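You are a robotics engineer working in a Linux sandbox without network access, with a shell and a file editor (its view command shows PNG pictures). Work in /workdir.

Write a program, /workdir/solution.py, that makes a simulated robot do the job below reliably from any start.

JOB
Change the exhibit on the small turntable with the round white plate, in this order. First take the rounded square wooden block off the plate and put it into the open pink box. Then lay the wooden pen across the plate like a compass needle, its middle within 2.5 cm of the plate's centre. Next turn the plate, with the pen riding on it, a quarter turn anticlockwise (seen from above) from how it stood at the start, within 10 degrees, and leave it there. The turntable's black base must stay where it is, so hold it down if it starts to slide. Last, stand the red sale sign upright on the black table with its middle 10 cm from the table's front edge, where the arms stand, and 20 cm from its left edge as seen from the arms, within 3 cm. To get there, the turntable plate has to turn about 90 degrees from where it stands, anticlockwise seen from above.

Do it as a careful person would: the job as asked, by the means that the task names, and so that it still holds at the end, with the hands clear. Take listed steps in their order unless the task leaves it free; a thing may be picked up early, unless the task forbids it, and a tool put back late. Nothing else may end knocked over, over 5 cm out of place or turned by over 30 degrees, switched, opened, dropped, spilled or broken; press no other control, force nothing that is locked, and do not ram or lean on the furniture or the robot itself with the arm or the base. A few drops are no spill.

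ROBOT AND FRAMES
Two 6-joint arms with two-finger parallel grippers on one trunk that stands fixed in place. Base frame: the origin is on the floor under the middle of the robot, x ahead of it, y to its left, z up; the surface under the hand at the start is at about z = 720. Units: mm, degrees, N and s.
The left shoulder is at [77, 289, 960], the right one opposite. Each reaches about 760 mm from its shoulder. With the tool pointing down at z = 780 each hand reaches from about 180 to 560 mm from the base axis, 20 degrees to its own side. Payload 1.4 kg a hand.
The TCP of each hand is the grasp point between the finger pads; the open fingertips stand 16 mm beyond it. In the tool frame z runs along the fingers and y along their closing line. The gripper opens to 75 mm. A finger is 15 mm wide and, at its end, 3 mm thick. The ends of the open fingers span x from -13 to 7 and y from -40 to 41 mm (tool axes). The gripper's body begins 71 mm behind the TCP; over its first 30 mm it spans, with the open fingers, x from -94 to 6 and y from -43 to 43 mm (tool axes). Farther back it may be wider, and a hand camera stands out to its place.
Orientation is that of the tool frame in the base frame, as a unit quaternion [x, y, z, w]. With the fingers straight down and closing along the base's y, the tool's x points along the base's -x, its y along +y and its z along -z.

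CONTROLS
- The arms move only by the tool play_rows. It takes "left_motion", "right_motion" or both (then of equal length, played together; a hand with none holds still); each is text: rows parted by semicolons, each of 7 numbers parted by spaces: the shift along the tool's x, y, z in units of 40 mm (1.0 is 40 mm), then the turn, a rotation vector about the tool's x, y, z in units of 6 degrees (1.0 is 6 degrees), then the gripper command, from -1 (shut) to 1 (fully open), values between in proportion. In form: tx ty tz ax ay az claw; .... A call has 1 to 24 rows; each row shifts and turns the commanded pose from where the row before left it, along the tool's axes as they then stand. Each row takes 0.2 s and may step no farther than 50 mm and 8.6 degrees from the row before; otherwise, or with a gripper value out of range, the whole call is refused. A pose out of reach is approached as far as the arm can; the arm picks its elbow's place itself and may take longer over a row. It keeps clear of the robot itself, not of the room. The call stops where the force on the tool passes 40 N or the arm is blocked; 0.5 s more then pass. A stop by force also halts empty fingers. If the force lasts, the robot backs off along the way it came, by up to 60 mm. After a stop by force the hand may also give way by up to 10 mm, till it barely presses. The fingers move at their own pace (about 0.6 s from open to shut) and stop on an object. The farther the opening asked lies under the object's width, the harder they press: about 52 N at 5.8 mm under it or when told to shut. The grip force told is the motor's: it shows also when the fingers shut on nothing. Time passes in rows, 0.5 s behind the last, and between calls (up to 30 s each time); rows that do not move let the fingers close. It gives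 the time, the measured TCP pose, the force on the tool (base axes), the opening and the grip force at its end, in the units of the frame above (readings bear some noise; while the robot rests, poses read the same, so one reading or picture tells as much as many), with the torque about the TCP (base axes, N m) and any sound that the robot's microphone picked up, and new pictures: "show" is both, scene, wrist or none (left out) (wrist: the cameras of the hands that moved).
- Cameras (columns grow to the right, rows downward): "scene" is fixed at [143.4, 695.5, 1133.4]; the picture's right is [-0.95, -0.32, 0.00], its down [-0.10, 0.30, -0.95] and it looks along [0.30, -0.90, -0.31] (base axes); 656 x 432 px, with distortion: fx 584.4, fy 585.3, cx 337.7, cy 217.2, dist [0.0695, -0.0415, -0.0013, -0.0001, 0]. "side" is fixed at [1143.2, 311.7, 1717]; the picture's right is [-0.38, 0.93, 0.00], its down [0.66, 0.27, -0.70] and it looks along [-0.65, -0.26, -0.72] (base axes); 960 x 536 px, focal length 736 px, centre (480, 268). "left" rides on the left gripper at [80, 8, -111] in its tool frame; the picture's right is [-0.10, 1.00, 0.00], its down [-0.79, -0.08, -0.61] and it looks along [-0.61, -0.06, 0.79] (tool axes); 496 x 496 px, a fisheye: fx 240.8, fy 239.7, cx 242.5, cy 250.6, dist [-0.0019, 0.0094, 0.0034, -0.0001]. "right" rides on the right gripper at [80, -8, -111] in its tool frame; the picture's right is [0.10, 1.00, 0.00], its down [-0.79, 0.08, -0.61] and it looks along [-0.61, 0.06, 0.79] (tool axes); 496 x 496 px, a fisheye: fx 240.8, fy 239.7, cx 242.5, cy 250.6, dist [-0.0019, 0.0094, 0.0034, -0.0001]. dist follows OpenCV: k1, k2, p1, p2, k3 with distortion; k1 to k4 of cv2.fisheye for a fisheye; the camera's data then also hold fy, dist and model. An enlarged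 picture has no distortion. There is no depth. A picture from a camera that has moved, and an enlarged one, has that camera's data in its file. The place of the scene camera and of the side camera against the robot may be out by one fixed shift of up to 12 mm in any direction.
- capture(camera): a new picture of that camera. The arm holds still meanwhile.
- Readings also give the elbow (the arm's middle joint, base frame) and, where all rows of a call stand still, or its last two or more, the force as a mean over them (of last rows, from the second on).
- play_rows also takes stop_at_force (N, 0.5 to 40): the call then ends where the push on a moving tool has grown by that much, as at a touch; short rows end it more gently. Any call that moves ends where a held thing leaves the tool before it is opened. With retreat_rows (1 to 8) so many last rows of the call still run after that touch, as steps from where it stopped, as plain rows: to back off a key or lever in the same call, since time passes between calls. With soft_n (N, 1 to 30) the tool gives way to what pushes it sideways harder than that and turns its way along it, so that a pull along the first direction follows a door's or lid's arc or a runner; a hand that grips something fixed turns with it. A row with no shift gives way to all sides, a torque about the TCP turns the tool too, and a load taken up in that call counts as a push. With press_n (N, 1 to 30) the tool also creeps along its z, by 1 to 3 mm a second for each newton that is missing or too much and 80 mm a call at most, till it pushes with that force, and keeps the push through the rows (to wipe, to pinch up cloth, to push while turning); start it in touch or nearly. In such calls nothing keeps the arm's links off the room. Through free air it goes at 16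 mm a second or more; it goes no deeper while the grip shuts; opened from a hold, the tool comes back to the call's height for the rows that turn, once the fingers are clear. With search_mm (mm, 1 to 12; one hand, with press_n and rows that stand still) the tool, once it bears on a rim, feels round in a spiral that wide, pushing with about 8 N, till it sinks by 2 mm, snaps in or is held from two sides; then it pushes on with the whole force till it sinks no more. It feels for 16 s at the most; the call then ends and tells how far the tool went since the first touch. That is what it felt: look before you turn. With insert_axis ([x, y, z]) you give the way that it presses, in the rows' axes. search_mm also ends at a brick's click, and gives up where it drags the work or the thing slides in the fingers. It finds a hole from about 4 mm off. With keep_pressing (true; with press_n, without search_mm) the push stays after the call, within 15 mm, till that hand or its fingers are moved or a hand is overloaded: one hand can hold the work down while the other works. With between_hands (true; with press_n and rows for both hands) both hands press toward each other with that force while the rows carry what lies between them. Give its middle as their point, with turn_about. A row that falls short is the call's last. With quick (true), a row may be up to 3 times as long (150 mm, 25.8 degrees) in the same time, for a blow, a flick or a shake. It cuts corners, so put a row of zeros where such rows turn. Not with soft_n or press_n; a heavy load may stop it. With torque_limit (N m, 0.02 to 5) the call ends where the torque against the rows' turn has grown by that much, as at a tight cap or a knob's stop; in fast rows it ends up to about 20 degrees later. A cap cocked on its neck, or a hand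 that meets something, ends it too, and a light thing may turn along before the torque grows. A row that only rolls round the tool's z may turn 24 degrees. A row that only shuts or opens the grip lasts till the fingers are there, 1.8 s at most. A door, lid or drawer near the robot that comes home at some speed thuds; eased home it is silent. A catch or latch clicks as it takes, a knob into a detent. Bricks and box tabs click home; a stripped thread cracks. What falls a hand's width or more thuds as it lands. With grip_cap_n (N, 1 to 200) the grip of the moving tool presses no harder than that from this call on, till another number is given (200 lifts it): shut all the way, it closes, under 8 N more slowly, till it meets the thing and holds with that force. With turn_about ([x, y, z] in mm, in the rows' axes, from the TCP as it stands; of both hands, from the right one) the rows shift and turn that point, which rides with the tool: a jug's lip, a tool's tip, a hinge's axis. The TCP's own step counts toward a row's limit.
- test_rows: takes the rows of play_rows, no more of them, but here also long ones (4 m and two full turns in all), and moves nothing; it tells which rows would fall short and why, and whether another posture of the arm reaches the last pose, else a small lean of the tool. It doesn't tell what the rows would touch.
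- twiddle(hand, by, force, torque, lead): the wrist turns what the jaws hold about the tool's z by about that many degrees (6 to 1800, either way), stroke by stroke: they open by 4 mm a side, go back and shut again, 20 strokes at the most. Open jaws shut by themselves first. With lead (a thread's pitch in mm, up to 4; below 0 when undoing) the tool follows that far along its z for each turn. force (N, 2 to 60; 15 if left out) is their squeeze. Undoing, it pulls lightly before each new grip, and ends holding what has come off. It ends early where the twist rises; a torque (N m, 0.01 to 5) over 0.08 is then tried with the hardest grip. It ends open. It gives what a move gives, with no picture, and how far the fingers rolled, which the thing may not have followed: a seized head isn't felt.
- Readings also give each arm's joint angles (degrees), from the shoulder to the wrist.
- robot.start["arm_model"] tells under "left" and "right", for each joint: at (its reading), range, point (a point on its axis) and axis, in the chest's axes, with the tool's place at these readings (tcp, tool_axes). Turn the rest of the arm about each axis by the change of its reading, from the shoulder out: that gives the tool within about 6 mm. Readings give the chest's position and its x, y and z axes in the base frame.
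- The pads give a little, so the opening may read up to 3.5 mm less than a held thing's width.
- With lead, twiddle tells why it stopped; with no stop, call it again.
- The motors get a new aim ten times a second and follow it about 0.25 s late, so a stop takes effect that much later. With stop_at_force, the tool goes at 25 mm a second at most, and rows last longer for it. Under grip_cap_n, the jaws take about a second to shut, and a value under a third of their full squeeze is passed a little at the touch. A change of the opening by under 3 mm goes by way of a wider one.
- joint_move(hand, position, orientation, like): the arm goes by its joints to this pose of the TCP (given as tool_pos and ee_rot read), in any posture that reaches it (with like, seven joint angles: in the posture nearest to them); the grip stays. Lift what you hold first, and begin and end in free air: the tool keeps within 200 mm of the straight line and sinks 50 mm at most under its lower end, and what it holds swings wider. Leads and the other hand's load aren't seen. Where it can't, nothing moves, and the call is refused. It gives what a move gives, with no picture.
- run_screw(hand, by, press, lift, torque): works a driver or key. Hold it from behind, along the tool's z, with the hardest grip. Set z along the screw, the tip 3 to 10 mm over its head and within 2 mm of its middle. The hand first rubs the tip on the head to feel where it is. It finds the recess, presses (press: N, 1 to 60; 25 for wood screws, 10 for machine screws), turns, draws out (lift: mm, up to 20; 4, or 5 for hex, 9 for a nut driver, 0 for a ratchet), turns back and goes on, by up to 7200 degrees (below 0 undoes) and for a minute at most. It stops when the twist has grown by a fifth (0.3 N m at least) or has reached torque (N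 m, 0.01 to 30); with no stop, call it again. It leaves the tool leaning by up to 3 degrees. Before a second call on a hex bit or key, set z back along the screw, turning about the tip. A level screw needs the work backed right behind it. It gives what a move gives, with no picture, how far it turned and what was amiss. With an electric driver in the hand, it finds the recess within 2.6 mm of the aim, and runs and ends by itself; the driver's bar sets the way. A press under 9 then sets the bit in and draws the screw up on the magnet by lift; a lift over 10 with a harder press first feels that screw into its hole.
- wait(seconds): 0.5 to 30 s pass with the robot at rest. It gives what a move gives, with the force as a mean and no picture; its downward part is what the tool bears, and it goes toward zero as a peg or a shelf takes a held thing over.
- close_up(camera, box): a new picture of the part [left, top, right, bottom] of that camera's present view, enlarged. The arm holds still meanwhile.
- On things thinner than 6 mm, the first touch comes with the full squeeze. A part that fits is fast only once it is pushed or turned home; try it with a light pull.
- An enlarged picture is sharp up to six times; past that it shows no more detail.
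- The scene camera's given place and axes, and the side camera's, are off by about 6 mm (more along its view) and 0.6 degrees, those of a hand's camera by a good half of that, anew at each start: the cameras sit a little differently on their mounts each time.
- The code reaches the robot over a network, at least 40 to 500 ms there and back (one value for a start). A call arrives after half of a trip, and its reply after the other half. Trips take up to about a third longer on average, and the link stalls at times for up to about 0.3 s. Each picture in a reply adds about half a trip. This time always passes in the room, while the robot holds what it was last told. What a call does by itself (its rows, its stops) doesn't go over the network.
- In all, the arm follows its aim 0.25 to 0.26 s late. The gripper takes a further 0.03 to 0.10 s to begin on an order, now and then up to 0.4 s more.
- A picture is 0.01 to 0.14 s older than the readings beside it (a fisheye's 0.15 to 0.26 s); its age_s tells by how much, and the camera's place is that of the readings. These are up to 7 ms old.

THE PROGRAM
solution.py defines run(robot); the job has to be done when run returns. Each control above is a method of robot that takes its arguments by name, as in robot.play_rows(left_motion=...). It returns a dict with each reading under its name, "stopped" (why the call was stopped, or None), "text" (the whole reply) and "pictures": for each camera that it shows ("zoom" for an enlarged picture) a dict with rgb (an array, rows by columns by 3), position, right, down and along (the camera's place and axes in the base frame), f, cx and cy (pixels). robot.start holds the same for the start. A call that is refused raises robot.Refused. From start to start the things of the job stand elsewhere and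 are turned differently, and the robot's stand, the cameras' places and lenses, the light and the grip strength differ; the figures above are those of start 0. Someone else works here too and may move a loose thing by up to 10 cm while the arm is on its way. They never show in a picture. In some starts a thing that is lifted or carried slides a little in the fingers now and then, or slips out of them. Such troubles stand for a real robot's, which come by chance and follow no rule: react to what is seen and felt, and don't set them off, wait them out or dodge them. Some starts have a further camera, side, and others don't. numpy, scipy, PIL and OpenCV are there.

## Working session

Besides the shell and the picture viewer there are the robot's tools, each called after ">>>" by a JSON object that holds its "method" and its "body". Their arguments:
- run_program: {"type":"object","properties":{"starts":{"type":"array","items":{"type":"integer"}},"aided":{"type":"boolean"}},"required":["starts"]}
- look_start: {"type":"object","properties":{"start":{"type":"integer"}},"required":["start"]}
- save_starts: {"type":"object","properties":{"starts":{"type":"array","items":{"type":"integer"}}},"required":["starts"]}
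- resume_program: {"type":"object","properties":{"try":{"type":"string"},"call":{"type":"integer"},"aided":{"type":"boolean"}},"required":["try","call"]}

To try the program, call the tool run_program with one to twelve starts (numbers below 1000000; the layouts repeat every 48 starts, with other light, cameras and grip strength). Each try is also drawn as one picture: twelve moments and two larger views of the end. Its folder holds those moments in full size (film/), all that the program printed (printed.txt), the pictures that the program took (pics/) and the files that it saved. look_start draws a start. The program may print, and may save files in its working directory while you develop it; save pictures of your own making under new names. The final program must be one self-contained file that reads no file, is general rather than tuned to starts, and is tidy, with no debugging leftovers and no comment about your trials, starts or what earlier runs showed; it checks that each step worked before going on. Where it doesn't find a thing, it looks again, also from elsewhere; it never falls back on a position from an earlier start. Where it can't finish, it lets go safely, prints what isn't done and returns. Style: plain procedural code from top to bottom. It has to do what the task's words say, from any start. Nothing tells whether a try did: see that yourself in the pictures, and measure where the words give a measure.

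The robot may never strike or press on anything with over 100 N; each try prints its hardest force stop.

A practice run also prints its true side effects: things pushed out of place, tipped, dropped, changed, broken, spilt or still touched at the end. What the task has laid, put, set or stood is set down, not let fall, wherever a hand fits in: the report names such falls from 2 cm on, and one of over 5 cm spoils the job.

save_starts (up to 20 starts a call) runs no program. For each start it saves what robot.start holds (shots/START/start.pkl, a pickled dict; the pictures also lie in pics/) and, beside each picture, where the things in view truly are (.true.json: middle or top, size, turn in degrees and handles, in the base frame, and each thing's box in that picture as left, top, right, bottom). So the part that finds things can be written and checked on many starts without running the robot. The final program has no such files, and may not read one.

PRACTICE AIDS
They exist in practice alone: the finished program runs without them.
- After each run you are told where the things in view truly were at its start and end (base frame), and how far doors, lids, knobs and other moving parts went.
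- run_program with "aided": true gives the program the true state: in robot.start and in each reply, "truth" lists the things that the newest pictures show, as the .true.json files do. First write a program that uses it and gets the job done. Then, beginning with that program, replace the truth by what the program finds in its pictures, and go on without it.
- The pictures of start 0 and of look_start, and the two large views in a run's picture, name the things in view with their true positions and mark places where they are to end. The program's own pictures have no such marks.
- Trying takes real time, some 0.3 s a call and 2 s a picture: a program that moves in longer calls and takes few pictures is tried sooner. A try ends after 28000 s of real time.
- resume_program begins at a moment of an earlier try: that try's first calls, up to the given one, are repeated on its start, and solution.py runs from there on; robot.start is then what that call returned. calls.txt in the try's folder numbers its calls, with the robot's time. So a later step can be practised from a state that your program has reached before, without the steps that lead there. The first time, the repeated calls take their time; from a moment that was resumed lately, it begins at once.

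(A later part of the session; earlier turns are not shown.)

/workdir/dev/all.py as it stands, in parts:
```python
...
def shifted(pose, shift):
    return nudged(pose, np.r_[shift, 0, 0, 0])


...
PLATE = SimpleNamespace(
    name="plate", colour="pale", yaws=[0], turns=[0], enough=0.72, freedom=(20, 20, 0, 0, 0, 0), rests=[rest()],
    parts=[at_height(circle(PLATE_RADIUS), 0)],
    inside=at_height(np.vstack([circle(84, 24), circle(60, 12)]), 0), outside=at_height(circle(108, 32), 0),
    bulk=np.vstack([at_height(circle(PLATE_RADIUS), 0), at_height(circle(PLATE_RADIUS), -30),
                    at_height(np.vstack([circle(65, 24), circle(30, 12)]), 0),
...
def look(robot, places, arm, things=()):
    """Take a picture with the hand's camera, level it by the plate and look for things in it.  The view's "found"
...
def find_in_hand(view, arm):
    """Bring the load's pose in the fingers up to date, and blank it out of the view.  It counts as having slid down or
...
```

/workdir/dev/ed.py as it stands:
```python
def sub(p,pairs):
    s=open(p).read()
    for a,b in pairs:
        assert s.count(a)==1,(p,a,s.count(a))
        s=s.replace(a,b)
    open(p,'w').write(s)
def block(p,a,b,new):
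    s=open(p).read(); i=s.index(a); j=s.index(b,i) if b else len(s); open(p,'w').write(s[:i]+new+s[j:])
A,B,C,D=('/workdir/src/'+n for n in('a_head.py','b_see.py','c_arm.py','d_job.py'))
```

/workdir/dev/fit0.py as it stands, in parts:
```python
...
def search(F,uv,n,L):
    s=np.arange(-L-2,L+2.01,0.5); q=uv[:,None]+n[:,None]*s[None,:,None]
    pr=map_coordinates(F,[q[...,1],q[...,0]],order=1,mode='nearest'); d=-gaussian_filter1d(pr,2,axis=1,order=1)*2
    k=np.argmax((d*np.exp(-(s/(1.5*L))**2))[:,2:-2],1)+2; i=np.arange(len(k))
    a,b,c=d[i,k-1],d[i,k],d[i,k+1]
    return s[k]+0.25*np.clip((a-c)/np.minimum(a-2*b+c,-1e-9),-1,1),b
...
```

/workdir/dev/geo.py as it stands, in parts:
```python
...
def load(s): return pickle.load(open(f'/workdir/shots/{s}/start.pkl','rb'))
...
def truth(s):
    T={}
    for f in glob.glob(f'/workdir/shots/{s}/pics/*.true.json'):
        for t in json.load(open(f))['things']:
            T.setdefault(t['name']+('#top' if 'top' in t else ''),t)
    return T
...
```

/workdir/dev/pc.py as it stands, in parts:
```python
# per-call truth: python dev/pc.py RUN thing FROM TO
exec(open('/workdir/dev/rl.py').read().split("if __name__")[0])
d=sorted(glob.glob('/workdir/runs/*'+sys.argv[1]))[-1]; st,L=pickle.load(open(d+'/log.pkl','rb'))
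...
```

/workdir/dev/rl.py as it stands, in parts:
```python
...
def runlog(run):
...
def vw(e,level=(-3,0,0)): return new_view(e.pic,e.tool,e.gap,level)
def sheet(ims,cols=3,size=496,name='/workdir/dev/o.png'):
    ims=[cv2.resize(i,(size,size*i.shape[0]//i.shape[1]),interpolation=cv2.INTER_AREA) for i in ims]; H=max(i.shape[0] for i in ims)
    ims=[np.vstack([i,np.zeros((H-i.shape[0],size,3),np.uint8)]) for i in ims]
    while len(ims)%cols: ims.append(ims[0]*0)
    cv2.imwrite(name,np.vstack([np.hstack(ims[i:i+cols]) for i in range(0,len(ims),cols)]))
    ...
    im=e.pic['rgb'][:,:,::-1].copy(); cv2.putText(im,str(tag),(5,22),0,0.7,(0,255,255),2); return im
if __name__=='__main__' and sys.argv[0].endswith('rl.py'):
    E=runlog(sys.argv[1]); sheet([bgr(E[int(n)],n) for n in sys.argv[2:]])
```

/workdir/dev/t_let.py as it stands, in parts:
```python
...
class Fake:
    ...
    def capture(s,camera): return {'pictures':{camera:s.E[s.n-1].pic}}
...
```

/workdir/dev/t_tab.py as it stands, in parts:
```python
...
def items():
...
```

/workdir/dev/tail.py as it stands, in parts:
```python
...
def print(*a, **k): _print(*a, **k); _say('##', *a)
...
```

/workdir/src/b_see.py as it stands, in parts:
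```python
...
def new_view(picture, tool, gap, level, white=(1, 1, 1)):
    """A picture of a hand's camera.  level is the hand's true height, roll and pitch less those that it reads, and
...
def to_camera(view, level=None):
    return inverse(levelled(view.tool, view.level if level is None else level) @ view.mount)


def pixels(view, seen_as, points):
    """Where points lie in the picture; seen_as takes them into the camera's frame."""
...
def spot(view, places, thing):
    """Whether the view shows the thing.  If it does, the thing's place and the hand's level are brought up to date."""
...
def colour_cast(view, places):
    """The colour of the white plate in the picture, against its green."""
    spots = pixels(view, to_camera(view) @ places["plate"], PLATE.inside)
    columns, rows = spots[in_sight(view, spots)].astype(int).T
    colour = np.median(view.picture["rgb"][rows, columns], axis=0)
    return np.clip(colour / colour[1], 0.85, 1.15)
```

```bash
cd /workdir && cat > dev/t_anchor.py <<'E'
import pickle,glob,re,sys,os,numpy as np
np.set_printoptions(precision=1,suppress=True)
vec=lambda s:np.array([float(x) for x in re.findall(r'-?[\d.]+',s)])[:2]
R=[]
for d in sorted(glob.glob('/workdir/runs/0[12]*')):
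    if d.split('/')[-1]<'013' or not os.path.exists(d+'/trace.txt'): continue
    T=open(d+'/trace.txt').read(); st=pickle.load(open(d+'/log.pkl','rb'))[0]
    if 'truth' not in st: continue
    pc=np.array([t for t in st['truth'] if t['name']=='turntable plate'][0]['centre'][:2]); goal=pc+[-120,220]
    tab=None; k=0; last=None; plate=None; sgn=None; chk=None
    for m in re.finditer(r'(\d+) LOOK (\S+)\n((?:    .*\n)*)|(stand_the_sign\S*set_down>move)',T):
        if m.group(4):
            if last is not None:
                held,true,pl,sg=last; y=np.radians(tab[1]); dest=tab[0]+100*np.array([np.cos(y),np.sin(y)])-200*np.array([-np.sin(y),np.cos(y)])
                a=(held-dest)-(true-goal); b=a-(pl-tab[2]); c=a-(sg-chk) if k else a*np.nan
                R.append((k,*a,*b,*c)); k+=1; last=None
            continue
        b=m.group(3); p=re.search(r'plate q\S+ at (\[.*?\])',b); t=re.search(r'table q\S+ at (\[.*?\]) yaw (\S+)',b); h=re.search(r'held \S+ (\[.*?\]).*TRUE \((\[.*?\])',b); s=re.search(r'sign q\S+ at (\[.*?\])',b)
        if p: plate=vec(p.group(1))
        if s: sgn=vec(s.group(1))
        if t: tab=(vec(t.group(1)),float(t.group(2)),plate); chk=sgn
        if h and 'stand_the_sign' in m.group(2): last=(vec(h.group(1)),vec(h.group(2)),plate,sgn)
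R=np.array(R)
for name,sel in ('first',R[:,0]==0),('again',R[:,0]>0):
    for j,n in enumerate(('none','plate','sign')):
        e=R[sel][:,1+2*j:3+2*j]; r=np.hypot(*e.T)
        print(name,sel.sum(),n,'mean',e.mean(0),'rms %.1f'%np.sqrt((r**2).mean()),'max %.1f'%r.max(),'>14:',(r>14).sum())
E
python dev/t_anchor.py
```

```text
first 78 none mean [-1.8 -1.8] rms 13.6 max 63.6 >14: 19
first 78 plate mean [ 6.8 34.1] rms 114.8 max 457.6 >14: 24
first 78 sign mean [nan nan] rms nan max nan >14: 0
again 29 none mean [-0.4 -2. ] rms 10.4 max 19.3 >14: 3
again 29 plate mean [-1.8 -4.1] rms 7.3 max 17.6 >14: 2
again 29 sign mean [ 0.1 -2.9] rms 7.6 max 18.2 >14: 3
```

```bash
cd /workdir && sed -i 's/R.append((k,\*a,\*b,\*c)); k+=1/R.append((k,*a,*b,*c)); (max(np.hypot(*a),np.hypot(*b))>22) and print(d[-11:],k,a,b,tab,pl); k+=1/' dev/t_anchor.py && sed -i "s/'rms %.1f'%np.sqrt((r\*\*2).mean())/'pcts',np.percentile(r,[25,50,75,90])/" dev/t_anchor.py && python dev/t_anchor.py
```

```text
/013_start1 0 [ -4.3 -10.7] [ 32.5 350.5] (array([217.4, 370.2]), -1.0, array([427.9, -49.3])) [ 391.1 -410.5]
/013_start4 0 [2.6 0.1] [133.3 282.9] (array([216.1, 429.1]), -3.0, array([415.4,  -0.9])) [ 284.7 -283.7]
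/013_start5 0 [63.2  7.4] [82.5  8.8] (array([134.4, 359.3]), 3.0, array([445.4, -43.6])) [426.1 -45. ]
014_start14 0 [-6.4 10.8] [ 31.8 313.7] (array([208.4, 356.6]), 2.0, array([439.4, -47.7])) [ 401.2 -350.6]
014_start16 0 [ 6.  -2.7] [  4.2 353. ] (array([210.3, 379.8]), -3.0, array([407.2, -52.7])) [ 409.  -408.4]
014_start22 0 [-12.6  -8.6] [145.7 271.4] (array([213. , 316.8]), 2.0, array([441.2, -92.3])) [ 282.9 -372.3]
014_start24 0 [5.7 3.7] [-28.2  47.2] (array([249.3, 376.4]), 2.0, array([482. , -37.9])) [515.9 -81.4]
015_start30 0 [10.4 16.5] [ 62.6 361.5] (array([181.1, 312.1]), 4.0, array([423.7, -88.3])) [ 371.5 -433.3]
015_start35 0 [-12.3  13.5] [ 88.8 448.9] (array([200.6, 356.6]), 4.0, array([446.5, -44.2])) [ 345.4 -479.6]
015_start36 0 [9.9 1.1] [ 58.7 348.7] (array([214.7, 329.3]), -3.0, array([412.2, -96.3])) [ 363.4 -443.9]
016_start45 0 [  3.1 -13.3] [  1.  -22.6] (array([202.9, 370.5]), 2.0, array([431.9, -41.7])) [434.  -32.4]
019_start82 0 [14.6 17.4] [-1.4  2.3] (array([247.6, 325.1]), -1.0, array([461.2, -95.2])) [477.2 -80.1]
first 78 none mean [-1.8 -1.8] pcts [ 6.2  9.2 13.9 19.6] max 63.6 >14: 19
first 78 plate mean [ 6.8 34.1] pcts [  5.9   9.   15.5 150.5] max 457.6 >14: 24
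first 78 sign mean [nan nan] pcts [nan nan nan nan] max nan >14: 0
again 29 none mean [-0.4 -2. ] pcts [ 5.8  9.9 12.2 14. ] max 19.3 >14: 3
again 29 plate mean [-1.8 -4.1] pcts [ 4.   5.   7.2 10.8] max 17.6 >14: 2
again 29 sign mean [ 0.1 -2.9] pcts [ 3.2  4.9  7.8 12.7] max 18.2 >14: 3
```

```bash
cd /workdir && python - <<'E'
exec(open('dev/ed.py').read())
block(D,'def look(','def find_in_hand','''def look(robot, places, arm, things=()):
    """Take a picture with the hand's camera, level it by the plate and look for things in it.  The view's "found"
    names those that it shows.  Where the plate seems to have shifted, the table under it has too."""
    view = new_view(robot.capture(camera=arm.name)["pictures"][arm.name], arm.tool, arm.gap, arm.level, arm.white)
    if arm.load:
        find_in_hand(view, arm)
    earlier = dict(places)
    view.found = [thing.name for thing in (PLATE, *things) if spot(view, places, thing)]
    if "plate" in view.found:
        arm.white = colour_cast(view, places)
        if "plate" in earlier and "table" in earlier and "table" not in view.found:
            places["table"] = shifted(places["table"], (places["plate"] - earlier["plate"])[:3, 3])
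    arm.level = view.level
    return view


''')
E
python - <<'E'
exec(open('/workdir/dev/rl.py').read().split("if __name__")[0])
import re,os
rows=[]
for d in sorted(glob.glob('/workdir/runs/01[5-9]_*')):
    T=open(d+'/trace.txt').read()
    for m in re.finditer(r'(\d+) LOOK (\S+)\n((?:    .*\n)*)',T):
        k=re.search(r'    block q(\S+)',m.group(3))
        if k: rows.append((float(k.group(1)),d,int(m.group(1)),m.group(2)))
import collections
G=collections.defaultdict(list)
for q,d,n,w in rows: G[w].append(q)
for w,q in G.items(): print(w,len(q),np.round(np.percentile(q,[0,5,25,50])*100))
ims=[]
for q,d,n,w in sorted(rows)[:12]:
    e=runlog(d)[n]; t=e.truth.get('block'); v=vw(e); u=pixels(v,to_camera(v),np.array(t['centre'])).astype(int)
    im=cv2.copyMakeBorder(e.pic['rgb'][:,:,::-1],100,100,100,100,0)[u[1]:u[1]+200,u[0]:u[0]+200]; im=cv2.resize(im,(372,372)); cv2.putText(im,'%s %d q%.2f'%(d[-7:],n,q),(5,22),0,0.7,(0,255,255),2); ims.append(im)
sheet(ims,4,372)
E
```

```text
survey>read_plate 60 [63. 75. 81. 84.]
box_the_block>transfer>find>locate 71 [69. 74. 81. 84.]
box_the_block>transfer>pick_up 69 [77. 83. 86. 88.]
box_the_block>locate 61 [62. 68. 72. 86.]
```

View /workdir/dev/o.png

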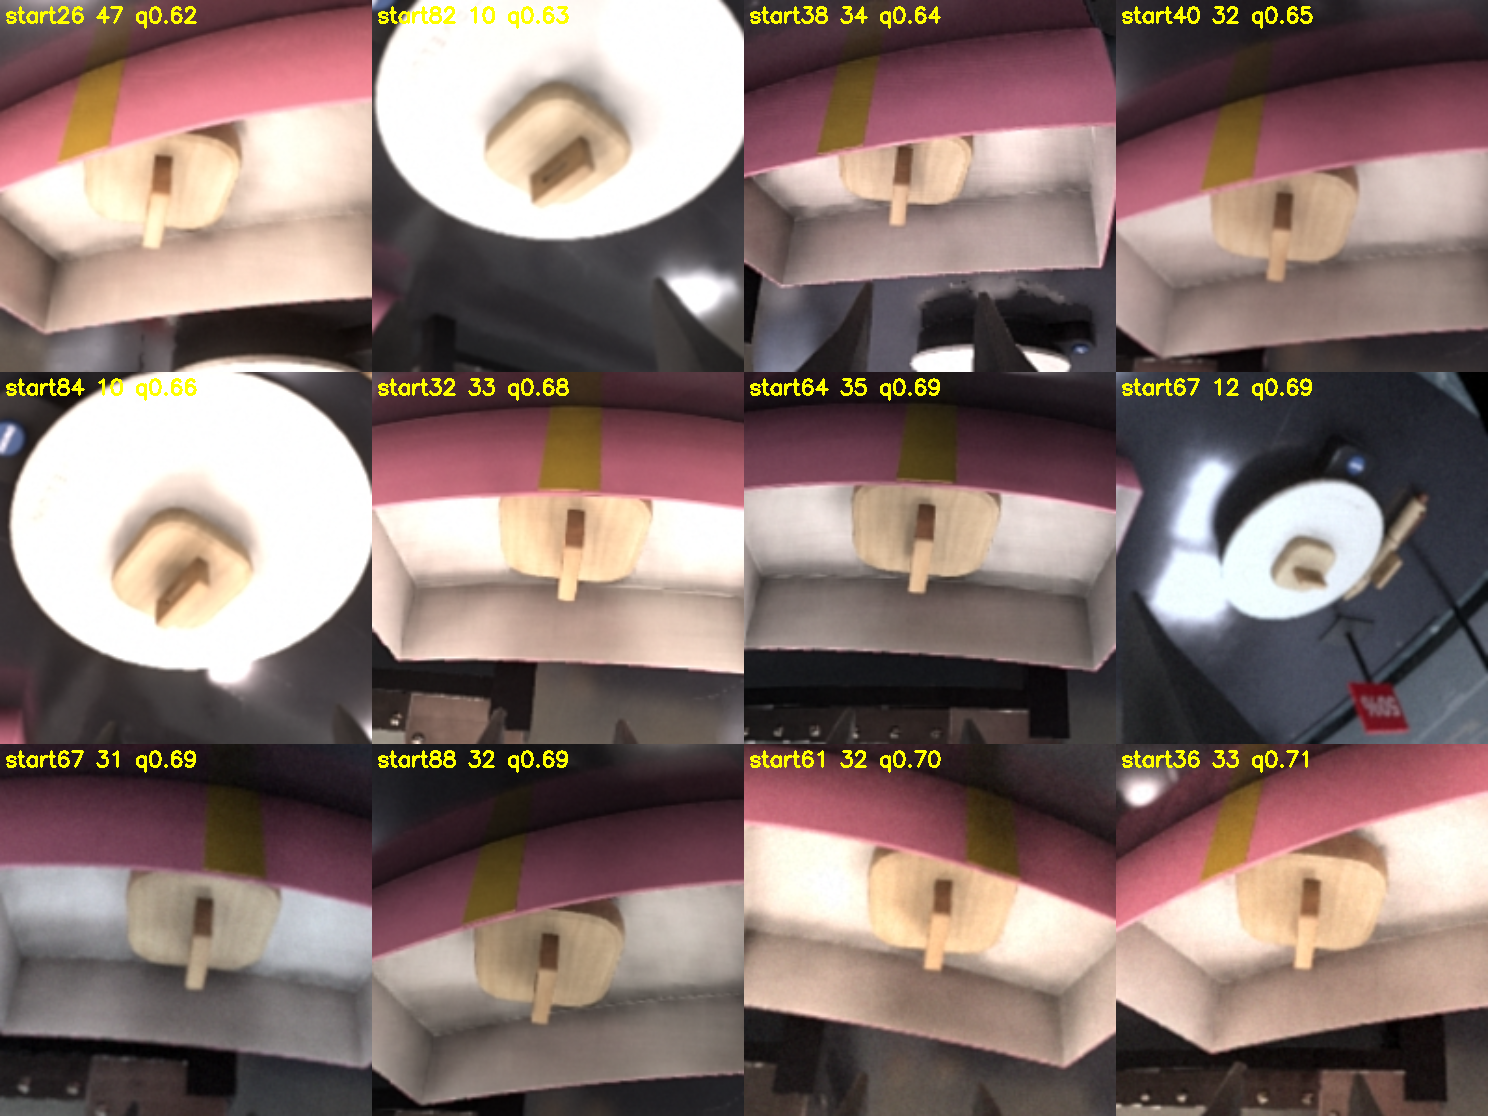

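```bash
cd /workdir && dev/build.sh dev && wc -l solution.py && cat src/a_head.py src/b_see.py
```

```text
1218 solution.py
1218 solution.py
"""Change the exhibit on the turntable.

The block goes into the box, the pen onto the plate, the plate is turned a quarter turn and the sign is stood at its
place.  Everything is found with the hand cameras: the known outline of a thing is fitted to the picture, and the same
fit tells how far the hand truly leans and sags, which its readings don't.  Units are mm and degrees; a pose is a
4 x 4 matrix.
"""
from contextlib import suppress
from itertools import product
from types import SimpleNamespace

import cv2
import numpy as np
from scipy.ndimage import gaussian_filter, gaussian_filter1d, grey_closing, grey_dilation, map_coordinates
from scipy.spatial import ConvexHull
from scipy.spatial.transform import Rotation

TABLE_Z = 720.0
PLATE_Z = 762.0
PLATE_RADIUS = 95.5
BOX_FLOOR_Z = 724.0
UP = np.array([0.0, 0.0, 1.0])


class Setback(Exception):
    """Something went otherwise than planned."""


# ---------------------------------------------------------------- poses

def frame(place=(0, 0, 0), yaw=0.0, pitch=0.0, roll=0.0):
    pose = np.eye(4)
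    pose[:3, :3] = Rotation.from_euler("ZYX", [yaw, pitch, roll], degrees=True).as_matrix()
    pose[:3, 3] = place
    return pose


def twist(step):
    """The pose made of a shift and a rotation vector."""
    pose = np.eye(4)
    pose[:3, :3] = cv2.Rodrigues(np.radians(np.array(step[3:], float)))[0]
    pose[:3, 3] = step[:3]
    return pose


def untwist(pose):
    return np.r_[pose[:3, 3], Rotation.from_matrix(pose[:3, :3]).as_rotvec(degrees=True)]


def nudged(pose, step):
    """The pose shifted along, and turned in its place about, the base's axes."""
    moved = twist(step) @ pose
    moved[:3, 3] = pose[:3, 3] + step[:3]
    return moved


def shifted(pose, shift):
    return nudged(pose, np.r_[shift, 0, 0, 0])


def levelled(pose, level):
    """The pose with its height, roll and pitch changed."""
    return nudged(pose, np.r_[0, 0, level, 0])


def inverse(pose):
    return np.linalg.inv(pose)


def carried(pose, points):
    return np.asarray(points, float) @ pose[:3, :3].T + pose[:3, 3]


def unit(vectors):
    return vectors / (np.linalg.norm(vectors, axis=-1, keepdims=True) + 1e-9)


def heading(vector):
    return np.degrees(np.arctan2(vector[1], vector[0]))


def toward(angle):
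    return np.array([np.cos(np.radians(angle)), np.sin(np.radians(angle)), 0.0])


def wrapped(angle, period=360.0):
    return (angle + period / 2) % period - period / 2


def yaw_of(pose):
    return heading(pose[:3, 0])


def tilt_of(pose):
    return np.degrees(np.arccos(np.clip(pose[2, 2], -1, 1)))


def apart(one, other):
    """The distance between two poses, seen from above."""
    return np.linalg.norm(one[:2, 3] - other[:2, 3])


def distance_between(one, other):
    """The distance between two poses, where a degree counts as two mm."""
    step = untwist(inverse(one) @ other)
    return np.linalg.norm(np.r_[step[:3], 2 * step[3:]])


# ---------------------------------------------------------------- shapes

def circle(radius, count=48):
    return radius * np.array([toward(a)[:2] for a in np.arange(count) * 360 / count])


def rounded(length, width, radius):
    return np.vstack([circle(radius, 24) + [i * (length / 2 - radius), j * (width / 2 - radius)]
                      for i in (-1, 1) for j in (-1, 1)])


def at_height(points, z):
    return np.c_[points, np.full(len(points), float(z))]


def lattice(xs, ys, zs):
    return np.array([(x, y, z) for x in xs for y in ys for z in zs], float)


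def round_bar(sections):
    return np.vstack([np.c_[np.full(16, x), circle(radius, 16) + [0, 10.5]] for x, radius in sections])


def rim(length, width):
    xs, ys = np.linspace(-length / 2, length / 2, 15), np.linspace(-width / 2, width / 2, 9)
    return np.vstack([lattice(xs, ys[[0, -1]], [0]), lattice(xs[[0, -1]], ys, [0])])[:, :2]


def rest(pose=np.eye(4), grip=None, width=None):
    """A way that a thing can lie: its pose over its footprint, the point in the footprint's frame where the fingers
    take it, and its width there."""
    return SimpleNamespace(pose=pose, grip=grip, width=width)


def rest_of(thing, pose):
    return max(thing.rests, key=lambda one: one.pose[2, :3] @ pose[2, :3])


def footprint(thing, pose):
    return pose @ inverse(rest_of(thing, pose).pose)


# A thing's frame has its origin in the middle of its foot and x along its length.  "parts" are convex and make up the
# outline in the pictures; "inside" and "outside" are points that show its colour and points that don't; "bulk" is what
# the arms keep away from; "turns" are the ways round that look much alike; "enough" is the quality that a fit needs.
PLATE = SimpleNamespace(
    name="plate", colour="pale", yaws=[0], turns=[0], enough=0.72, freedom=(20, 20, 0, 0, 0, 0), rests=[rest()],
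    parts=[at_height(circle(PLATE_RADIUS), 0)],
    inside=at_height(np.vstack([circle(84, 24), circle(60, 12)]), 0), outside=at_height(circle(108, 32), 0),
    bulk=np.vstack([at_height(circle(PLATE_RADIUS), 0), at_height(circle(PLATE_RADIUS), -30),
                    at_height(np.vstack([circle(65, 24), circle(30, 12)]), 0),
                    lattice((-125, -108), (-20, 0, 20), [-14])]))
BOX = SimpleNamespace(
    name="box", colour="pale", yaws=range(0, 180, 10), turns=[0], enough=0.7, freedom=(20, 20, 0, 0, 0, 12),
    rests=[rest()],
    parts=[lattice((-95.2, 95.2), (-55.2, 55.2), [52])],
    inside=lattice((-80, -40, 0, 40, 80), (-41, 0, 41), [52]),
    outside=np.vstack([lattice((-80, -40, 0, 40, 80), (-64, 64), [52]), lattice((-104, 104), (-40, 0, 40), [52])]),
    bulk=np.vstack([at_height(rim(188, 108), z) for z in (26, 52)]))
BLOCK = SimpleNamespace(
    name="block", colour="wood", yaws=range(0, 90, 10), turns=[0, 90], enough=0.65, freedom=(20, 20, 0, 0, 0, 15),
    rests=[rest(grip=(0, 0, 24.5), width=7)],
    parts=[np.vstack([at_height(rounded(62, 62, 17.5), 0), at_height(rounded(62, 62, 17.5), 16),
                      at_height(rounded(58, 58, 15.5), 18)]),
           lattice((-18, 18), (-3.5, 3.5), (18, 39))],
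    inside=lattice((-20, 0, 20), (-20, 0, 20), [12]), outside=at_height(circle(50, 16), 12),
    bulk=np.vstack([at_height(circle(35, 16), 0), at_height(circle(35, 16), 18), lattice((-18, 0, 18), [0], [39])]))
PEN = SimpleNamespace(
    name="pen", colour="wood", yaws=range(0, 180, 10), turns=[0, 180], enough=0.7, freedom=(20, 20, 0, 0, 0, 12),
    rests=[rest(grip=(3, 0, 26), width=7)]
    + [rest(frame((0, 5 * side, 10.5), roll=103 * side) @ frame((0, 0, -10.5)), grip=(-33, 4 * side, 2), width=23)
       for side in (1, -1)],
    parts=[round_bar([(-79, 10.5), (60, 10.5), (86, 3)]), round_bar([(-92, 6), (-79, 6)]),
           lattice((-13, 33), (-3.5, 3.5), (19, 41))],
    inside=lattice(range(-70, 71, 14), (-4, 4), [14]),
    outside=np.vstack([lattice(range(-70, 71, 28), (-30, 30), [14]), lattice((-104, -114, 102, 112), (-4, 4), [14])]),
    bulk=np.vstack([lattice(range(-90, 91, 12), (-9, 9), (0, 19)), lattice((-13, 2, 18, 33), [0], [41])]))
SIGN = SimpleNamespace(
    name="sign", colour="red", yaws=range(0, 180, 10), turns=[0], enough=0.68, freedom=(20, 20, 0, 0, 0, 15),
    rests=[rest(grip=(0, 0, 136), width=6)],
    parts=[lattice((-50, 50), (-3, 3), (95, 170))],
    inside=np.vstack([lattice((-42, -21, 0, 21, 42), [0], (103, 162)), lattice((-44, 44), [0], (122, 142))]),
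    outside=np.vstack([lattice((-40, -20, 0, 20, 40), [0], (83, 182)), lattice((-62, 62), [0], (105, 132, 160))]),
    bulk=np.vstack([lattice(np.linspace(-50, 50, 9), [0], np.linspace(95, 170, 6)),
                    lattice([0], [0], range(15, 95, 15)), lattice((-40, 0, 40), (-30, 0, 30), [0])]))
# The table's frame is its front left corner, with x pointing away from the arms.  Its outline is that of the corner
# alone, and its bulk is the pane on its left edge.
TABLE = SimpleNamespace(
    name="table", colour="table", yaws=range(-9, 10, 3), turns=[0], enough=0.78, freedom=(20, 20, 0, 0, 0, 6),
    rests=[rest()],
    parts=[lattice((0, 140), (-140, 0), [0])],
    inside=np.vstack([lattice([12], range(-15, -140, -15), [0]), lattice(range(15, 140, 15), [-12], [0])]),
    outside=np.vstack([lattice([-12], range(-15, -140, -15), [0]), lattice(range(15, 140, 15), [12], [0])]),
    bulk=lattice(range(250, 620, 30), [-8], range(40, 540, 30)))
BEYOND_THE_TABLE = lattice(range(0, 141, 20), (15, 35, 55), [0]), lattice((-12, -24, -36), range(-10, -71, -12), [0])
THINGS = (PLATE, BOX, BLOCK, PEN, SIGN, TABLE)


# ---------------------------------------------------------------- pictures

def finger_points(gap, side):
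    """The corners of a finger in the tool frame."""
    inner = gap / 2
    return np.array([(6, inner, 16), (-8, inner + 3, 16), (6, inner + 25, -55), (6, inner, -55),
                     (-50, inner + 10, -27), (-94, inner, -45), (-94, inner + 15, -58)]) * [1, side, 1]


def woodiness(red, green, blue):
    warmth = np.minimum((red - blue) / 2, 1.5 * (green - blue) + 8)
    return np.clip(warmth, 0, np.maximum(3 * (red - green) + 20, 0)) / 25


def new_view(picture, tool, gap, level, white=(1, 1, 1)):
    """A picture of a hand's camera.  level is the hand's true height, roll and pitch less those that it reads, and
    white the camera's colour cast."""
    camera = np.eye(4)
    camera[:3] = np.array([picture[key] for key in ("right", "down", "along", "position")], float).T
    red, green, blue = np.moveaxis(cv2.GaussianBlur(picture["rgb"].astype(np.float32), (0, 0), 0.7), 2, 0)
    lowest, highest = np.minimum(np.minimum(red, green), blue), np.maximum(np.maximum(red, green), blue)
    colours = {
        "pale": np.maximum(2 * lowest - highest, 0) / 150,
        "wood": woodiness(red / white[0], green, blue / white[2]),
        "red": np.maximum(red - np.maximum(green, blue) - np.abs(green - blue + 0.12 * (red - green)) - 4, 0) / 55,
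        "deep red": (red - 1.4 * green - 0.2 * blue) / 72,
        "pink": np.minimum(red - green, 3 * (blue - green) + 20) / 30,
        "grey": green / 100,
        "creases": np.hypot(*np.gradient(np.log(green + blue + 40))) * 25,
    }
    view = SimpleNamespace(picture=picture, tool=tool, mount=inverse(tool) @ camera, colours=colours,
                           level=np.array(level, float), doubt=np.diag([5.0, 3.0, 3.0]) ** 2)
    view.free = np.zeros(red.shape, np.uint8)
    view.free[3:-3, 3:-3] = 1
    if picture.get("model") == "fisheye":
        rows, columns = np.indices(red.shape)
        view.free[np.hypot(columns - picture["cx"], rows - picture["cy"]) > 1.05 * picture["f"]] = 0
    for corners in finger_points(gap, 1), finger_points(gap, -1), lattice((6, -94), (-70, 70), (-58, -100)):
        hide(view, inverse(view.mount), ((corners[:, None] + corners) / 2).reshape(-1, 3))
    colours["floor"] = np.clip((against_table(view, (green - red) / (green + red + 20)) - 0.01) / 0.045, 0, 1)
    colours["no floor"] = 1 - colours["floor"]
    colours["table"] = -0.8 * colours["floor"] - 0.8 * np.clip(against_table(view, np.log(green + 10)), -0.5, 1.3)
    return view


def against_table(view, image):
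    """An image less what it mostly shows on the table in front of the robot."""
    spots = pixels(view, to_camera(view), lattice(range(280, 600, 15), range(-300, 300, 15), [TABLE_Z]))
    return image - np.median(np.r_[sampled(image, spots[in_sight(view, spots)]), image.mean()])


def hide(view, seen_as, points):
    """Take the part of the picture that these points span out of account."""
    hull = cv2.convexHull(np.clip(pixels(view, seen_as, points), -5000, 5000).astype(np.int32))
    cv2.fillConvexPoly(view.free, hull, 0)
    cv2.polylines(view.free, [hull], True, 0, int(view.picture["f"] / 16))


def to_camera(view, level=None):
    return inverse(levelled(view.tool, view.level if level is None else level) @ view.mount)


def pixels(view, seen_as, points):
    """Where points lie in the picture; seen_as takes them into the camera's frame."""
    picture = view.picture
    x, y, z = np.moveaxis(carried(seen_as, points), -1, 0)
    if picture.get("model") == "fisheye":
        off_axis = np.hypot(x, y) + 1e-9
        angle = np.arctan2(off_axis, z)
        scale = angle * np.polyval(np.r_[picture["dist"][::-1], 1], np.minimum(angle, 1.5) ** 2) / off_axis
    else:
        scale = 1 / np.maximum(z, 1e-3)
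    return np.stack([picture["f"] * x * scale + picture["cx"],
                     picture.get("fy", picture["f"]) * y * scale + picture["cy"]], axis=-1)


def sampled(image, spots, order=1):
    return map_coordinates(image, [spots[..., 1], spots[..., 0]], order=order, mode="nearest")


def in_sight(view, spots):
    return sampled(view.free, spots, order=0) > 0


def outline(parts, eye):
    """Points round the outline of convex parts as seen from the eye, and the outline's direction at each."""
    along = unit(parts[0].mean(axis=0) - eye)
    side = unit(np.cross(along, (0.31, 0.93, 0.17)))
    axes = np.array([side, np.cross(along, side)]).T

    def flat(points):
        return (1000 * (points - eye) @ axes / np.maximum((points - eye) @ along, 1)[:, None]).astype(np.float32)

    hulls = [part[cv2.convexHull(flat(part), returnPoints=False)[:, 0]] for part in parts]
    points, directions = [], []
    for hull in hulls:
        edges = np.roll(hull, -1, axis=0) - hull
        lengths = np.linalg.norm(edges, axis=1)
        ends = np.cumsum(lengths)
        marks = np.arange(1.5, ends[-1], max(3.0, ends[-1] / 150))
        edge = np.searchsorted(ends, marks)
        round_it = hull[edge] + edges[edge] * (1 - (ends[edge] - marks) / lengths[edge])[:, None]
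        others = [flat(other) for other in hulls if other is not hull]
        bare = [all(cv2.pointPolygonTest(other, (float(u), float(v)), True) < -4 for other in others)
                for u, v in flat(round_it)]
        points.append(round_it[bare])
        directions.append(unit(edges[edge])[bare])
    return np.vstack(points), np.vstack(directions)


def edges_near(view, thing, seen_as, reach):
    """For the outline's points that are in sight: the outward normal in the picture, the nearest place within reach
    where the thing's colour ends, and by how much it drops there."""
    points, directions = outline(thing.parts, inverse(seen_as)[:3, 3])
    spots = pixels(view, seen_as, points)
    tangents = unit(pixels(view, seen_as, points + directions) - spots)
    normals = np.c_[tangents[:, 1], -tangents[:, 0]]
    real = np.ones(len(points), bool) if thing is not TABLE else np.abs(points[:, :2]).min(axis=1) < 0.1
    usable = real & in_sight(view, spots)
    points, spots, normals = points[usable], spots[usable], normals[usable]
    steps = np.arange(-reach - 3, reach + 3.1, 0.5)
    profiles = sampled(view.colours[thing.colour], spots[:, None] + normals[:, None] * steps[:, None])
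    drops = -8 * gaussian_filter1d(profiles, 1.5, axis=1, order=1)
    best = 6 + np.argmax((np.minimum(drops, 0.6 + 0.2 * drops) / (1 + (steps / reach) ** 2))[:, 6:-6], axis=1)
    before, peak, after = (drops[np.arange(len(best)), best + i] for i in (-1, 0, 1))
    offsets = steps[best] + 0.25 * np.clip((before - after) / np.minimum(before - 2 * peak + after, -1e-6), -2, 2)
    return SimpleNamespace(points=points, normals=normals, offsets=offsets, spots=spots + normals * offsets[:, None],
                           drops=peak, share=usable.sum() / max(real.sum(), 1))


def fit(view, thing, pose, freedom, reaches=(14, 10, 7, 5, 3, 3)):
    """Fit a thing's outline to the picture, together with the hand's level.  freedom is how far the thing may be from
    the pose, along and about its length, its side and the upright."""
    prior = np.zeros((9, 9))
    prior[:6, :6] = np.diag(1 / (np.array(freedom, float) + 1e-3) ** 2)
    prior[6:, 6:] = np.linalg.inv(view.doubt)
    zoom = np.sqrt(view.picture["f"] / 240)

    axes = frame(pose[:3, 3], yaw_of(pose))
    lying = inverse(axes) @ pose

    def seen_as(change):
        return to_camera(view, view.level + change[6:]) @ axes @ twist(change[:6]) @ lying

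    change, firmness = np.zeros(9), prior
    for reach in np.round(np.array(reaches) * zoom):
        edges = edges_near(view, thing, seen_as(change), reach)
        clear = edges.drops > 0.2
        if clear.sum() < 8:
            break

        def misses(trial):
            return ((pixels(view, seen_as(trial), edges.points) - edges.spots) * edges.normals).sum(axis=1)[clear]

        miss = misses(change)
        slopes = np.array([misses(change + 0.01 * axis) - miss for axis in np.eye(9)]).T / 0.01
        step = np.zeros(9)
        for tolerance in reach * np.array([1.0, 0.6, 0.4, 0.3]):
            weights = 1 / (1 + ((miss + slopes @ step) / tolerance) ** 2) ** 2 / (2.0 * zoom) ** 2
            firmness = slopes.T @ (slopes * weights[:, None]) + prior
            step = -np.linalg.solve(firmness, slopes.T @ (weights * miss) + prior @ change)
        change = change + step
    edges = edges_near(view, thing, seen_as(change), np.round(4 * zoom))
    matches = np.clip(edges.drops / 0.3, 0, 1) * np.exp(-(edges.offsets / (2 * zoom)) ** 2)
    shown = min(1, edges.share / (0.9 if thing is TABLE else 0.4))
    quality = matches.sum() / max(len(matches), 20) * shown - 0.005 * change @ prior @ change
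    return SimpleNamespace(pose=axes @ twist(change[:6]) @ lying, level=view.level + change[6:],
                           quality=quality * colour_proof(view, thing, seen_as(change), edges),
                           doubt=np.linalg.inv(firmness)[6:, 6:] + np.diag([1.5, 0.3, 0.3]) ** 2)


def colour_proof(view, thing, seen_as, edges):
    """How far the colours that tell a thing from others of its shape show where a fit puts them, from 0 to 1."""
    def share(colour, points):
        return np.mean(sampled(view.colours[colour], pixels(view, seen_as, points)) > 0.5)

    if thing is BOX and len(edges.spots):
        pink = sampled(view.colours["pink"], edges.spots[:, None] + edges.normals[:, None] * np.arange(5)[:, None])
        return min(1, 2 * np.mean(pink.max(axis=1) > 0.5))
    if thing is SIGN:
        return min(1, 3 * share("deep red", thing.inside))
    if thing is TABLE:
        return np.prod([min(1, 1.6 * share("floor", points)) for points in BEYOND_THE_TABLE])
    return 1.0


def ground(places, thing, spots):
    """The height at which the thing would stand at these spots."""
    heights = np.full(spots.shape[:-1], PLATE_Z if thing is PLATE else TABLE_Z)
    if thing is BLOCK or thing is PEN:
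        if "plate" in places:
            heights[np.linalg.norm(spots[..., :2] - places["plate"][:2, 3], axis=-1) < PLATE_RADIUS] = PLATE_Z
        if "box" in places:
            heights[(np.abs(carried(inverse(places["box"]), spots)[..., :2]) < (92, 52)).all(axis=-1)] = BOX_FLOOR_Z
    return heights


def standing(places, thing, pose):
    """The level footprint under a thing."""
    place = footprint(thing, pose)[:3, 3]
    return frame((*place[:2], ground(places, thing, place)), yaw_of(pose))


def likely_poses(view, places, thing, count=3):
    """The upright poses on a coarse grid where the picture looks most like the thing."""
    image = np.clip(view.colours["no floor" if thing is TABLE else thing.colour], 0, 1)
    seen_as = to_camera(view)
    grid = np.stack(np.meshgrid(np.arange(176.0, 880, 7), np.arange(-640.0, 640, 7), [0.0]), axis=-1)[:, :, 0]
    grid[..., 2] = ground(places, thing, grid)
    spots = pixels(view, seen_as, grid + thing.inside.mean(axis=0))
    coloured = (sampled(image, spots) > 0.4) & in_sight(view, spots)
    grid = grid[cv2.dilate(coloured.astype(np.uint8), np.ones((9, 9), np.uint8)) > 0]
    scores = np.zeros((len(grid), len(thing.yaws)))
    for column, yaw in enumerate(thing.yaws):
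        for points, sign in (thing.inside, 1), (thing.outside, -1):
            spots = pixels(view, seen_as, grid[:, None] + carried(frame(yaw=yaw), points))
            free = in_sight(view, spots)
            unseen = 0.25 * (~free).sum(axis=1)
            shown = (sampled(image, spots, order=0) * free).sum(axis=1)
            scores[:, column] += sign * (shown + 0.5 * unseen) / (free.sum(axis=1) + unseen)
    poses = []
    while len(poses) < count and len(grid) and scores.max() > 0.25:
        row, column = np.unravel_index(np.argmax(scores), scores.shape)
        poses.append(frame(grid[row], thing.yaws[column]))
        scores[np.linalg.norm(grid - grid[row], axis=1) < 30] = 0
    return poses


def tab_showing(view, thing, found):
    """How plainly the edges of a thing's grip tab show where this fit puts them, from 0 to 1."""
    seen_as = to_camera(view, found.level) @ found.pose
    spots = pixels(view, seen_as, outline(thing.parts[-1:], inverse(seen_as)[:3, 3])[0])
    creases = cv2.dilate(view.colours["creases"], np.ones((3, 3), np.uint8))
    return np.mean(np.where(in_sight(view, spots), np.minimum(sampled(creases, spots), 1), 0.5))


def unlikeliness(places, thing, pose):
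    """What a fit's quality loses where the thing wouldn't rest on what is under it, where the plate would have jumped,
    or where the pen may be the box's inside, which looks much like it from afar."""
    loss = 0.15 if abs(footprint(thing, pose)[2, 3] - standing(places, thing, pose)[2, 3]) > 10 else 0.0
    if thing is PLATE and "plate" in places:
        loss += apart(pose, places["plate"]) / 500
    if thing is PEN and "box" in places and apart(pose, places["box"]) < 130:
        loss += 0.25
    return loss


def spot(view, places, thing):
    """Whether the view shows the thing.  If it does, the thing's place and the hand's level are brought up to date."""
    def fits(poses):
        fitted = [fit(view, thing, pose @ frame(yaw=turn) @ lie.pose, thing.freedom)
                  for pose in poses for turn in thing.turns for lie in thing.rests]
        for one in fitted:
            one.quality -= unlikeliness(places, thing, one.pose)
        return fitted

    found = fits([standing(places, thing, places[thing.name])] if thing.name in places else [])
    if not any(one.quality > 0.85 for one in found):
        found += fits(likely_poses(view, places, thing))
    if found and max(one.quality for one in found) < 0.95:
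        first = standing(places, thing, max(found, key=lambda one: one.quality).pose)
        shifts = (-12, 0, 12) if thing is PEN or thing is SIGN else [0]
        found += fits([first @ frame((shift, 0, 0)) for shift in shifts])
    found = [one for one in found if one.quality > thing.enough]
    if not found:
        return False
    if len(thing.turns) > 1:
        for one in found:
            one.quality += 0.5 * tab_showing(view, thing, one)
    best = max(found, key=lambda one: one.quality)
    places[thing.name], view.level, view.doubt = best.pose, best.level, best.doubt
    return True


def colour_cast(view, places):
    """The colour of the white plate in the picture, against its green."""
    spots = pixels(view, to_camera(view) @ places["plate"], PLATE.inside)
    columns, rows = spots[in_sight(view, spots)].astype(int).T
    colour = np.median(view.picture["rgb"][rows, columns], axis=0)
    return np.clip(colour / colour[1], 0.85, 1.15)
```

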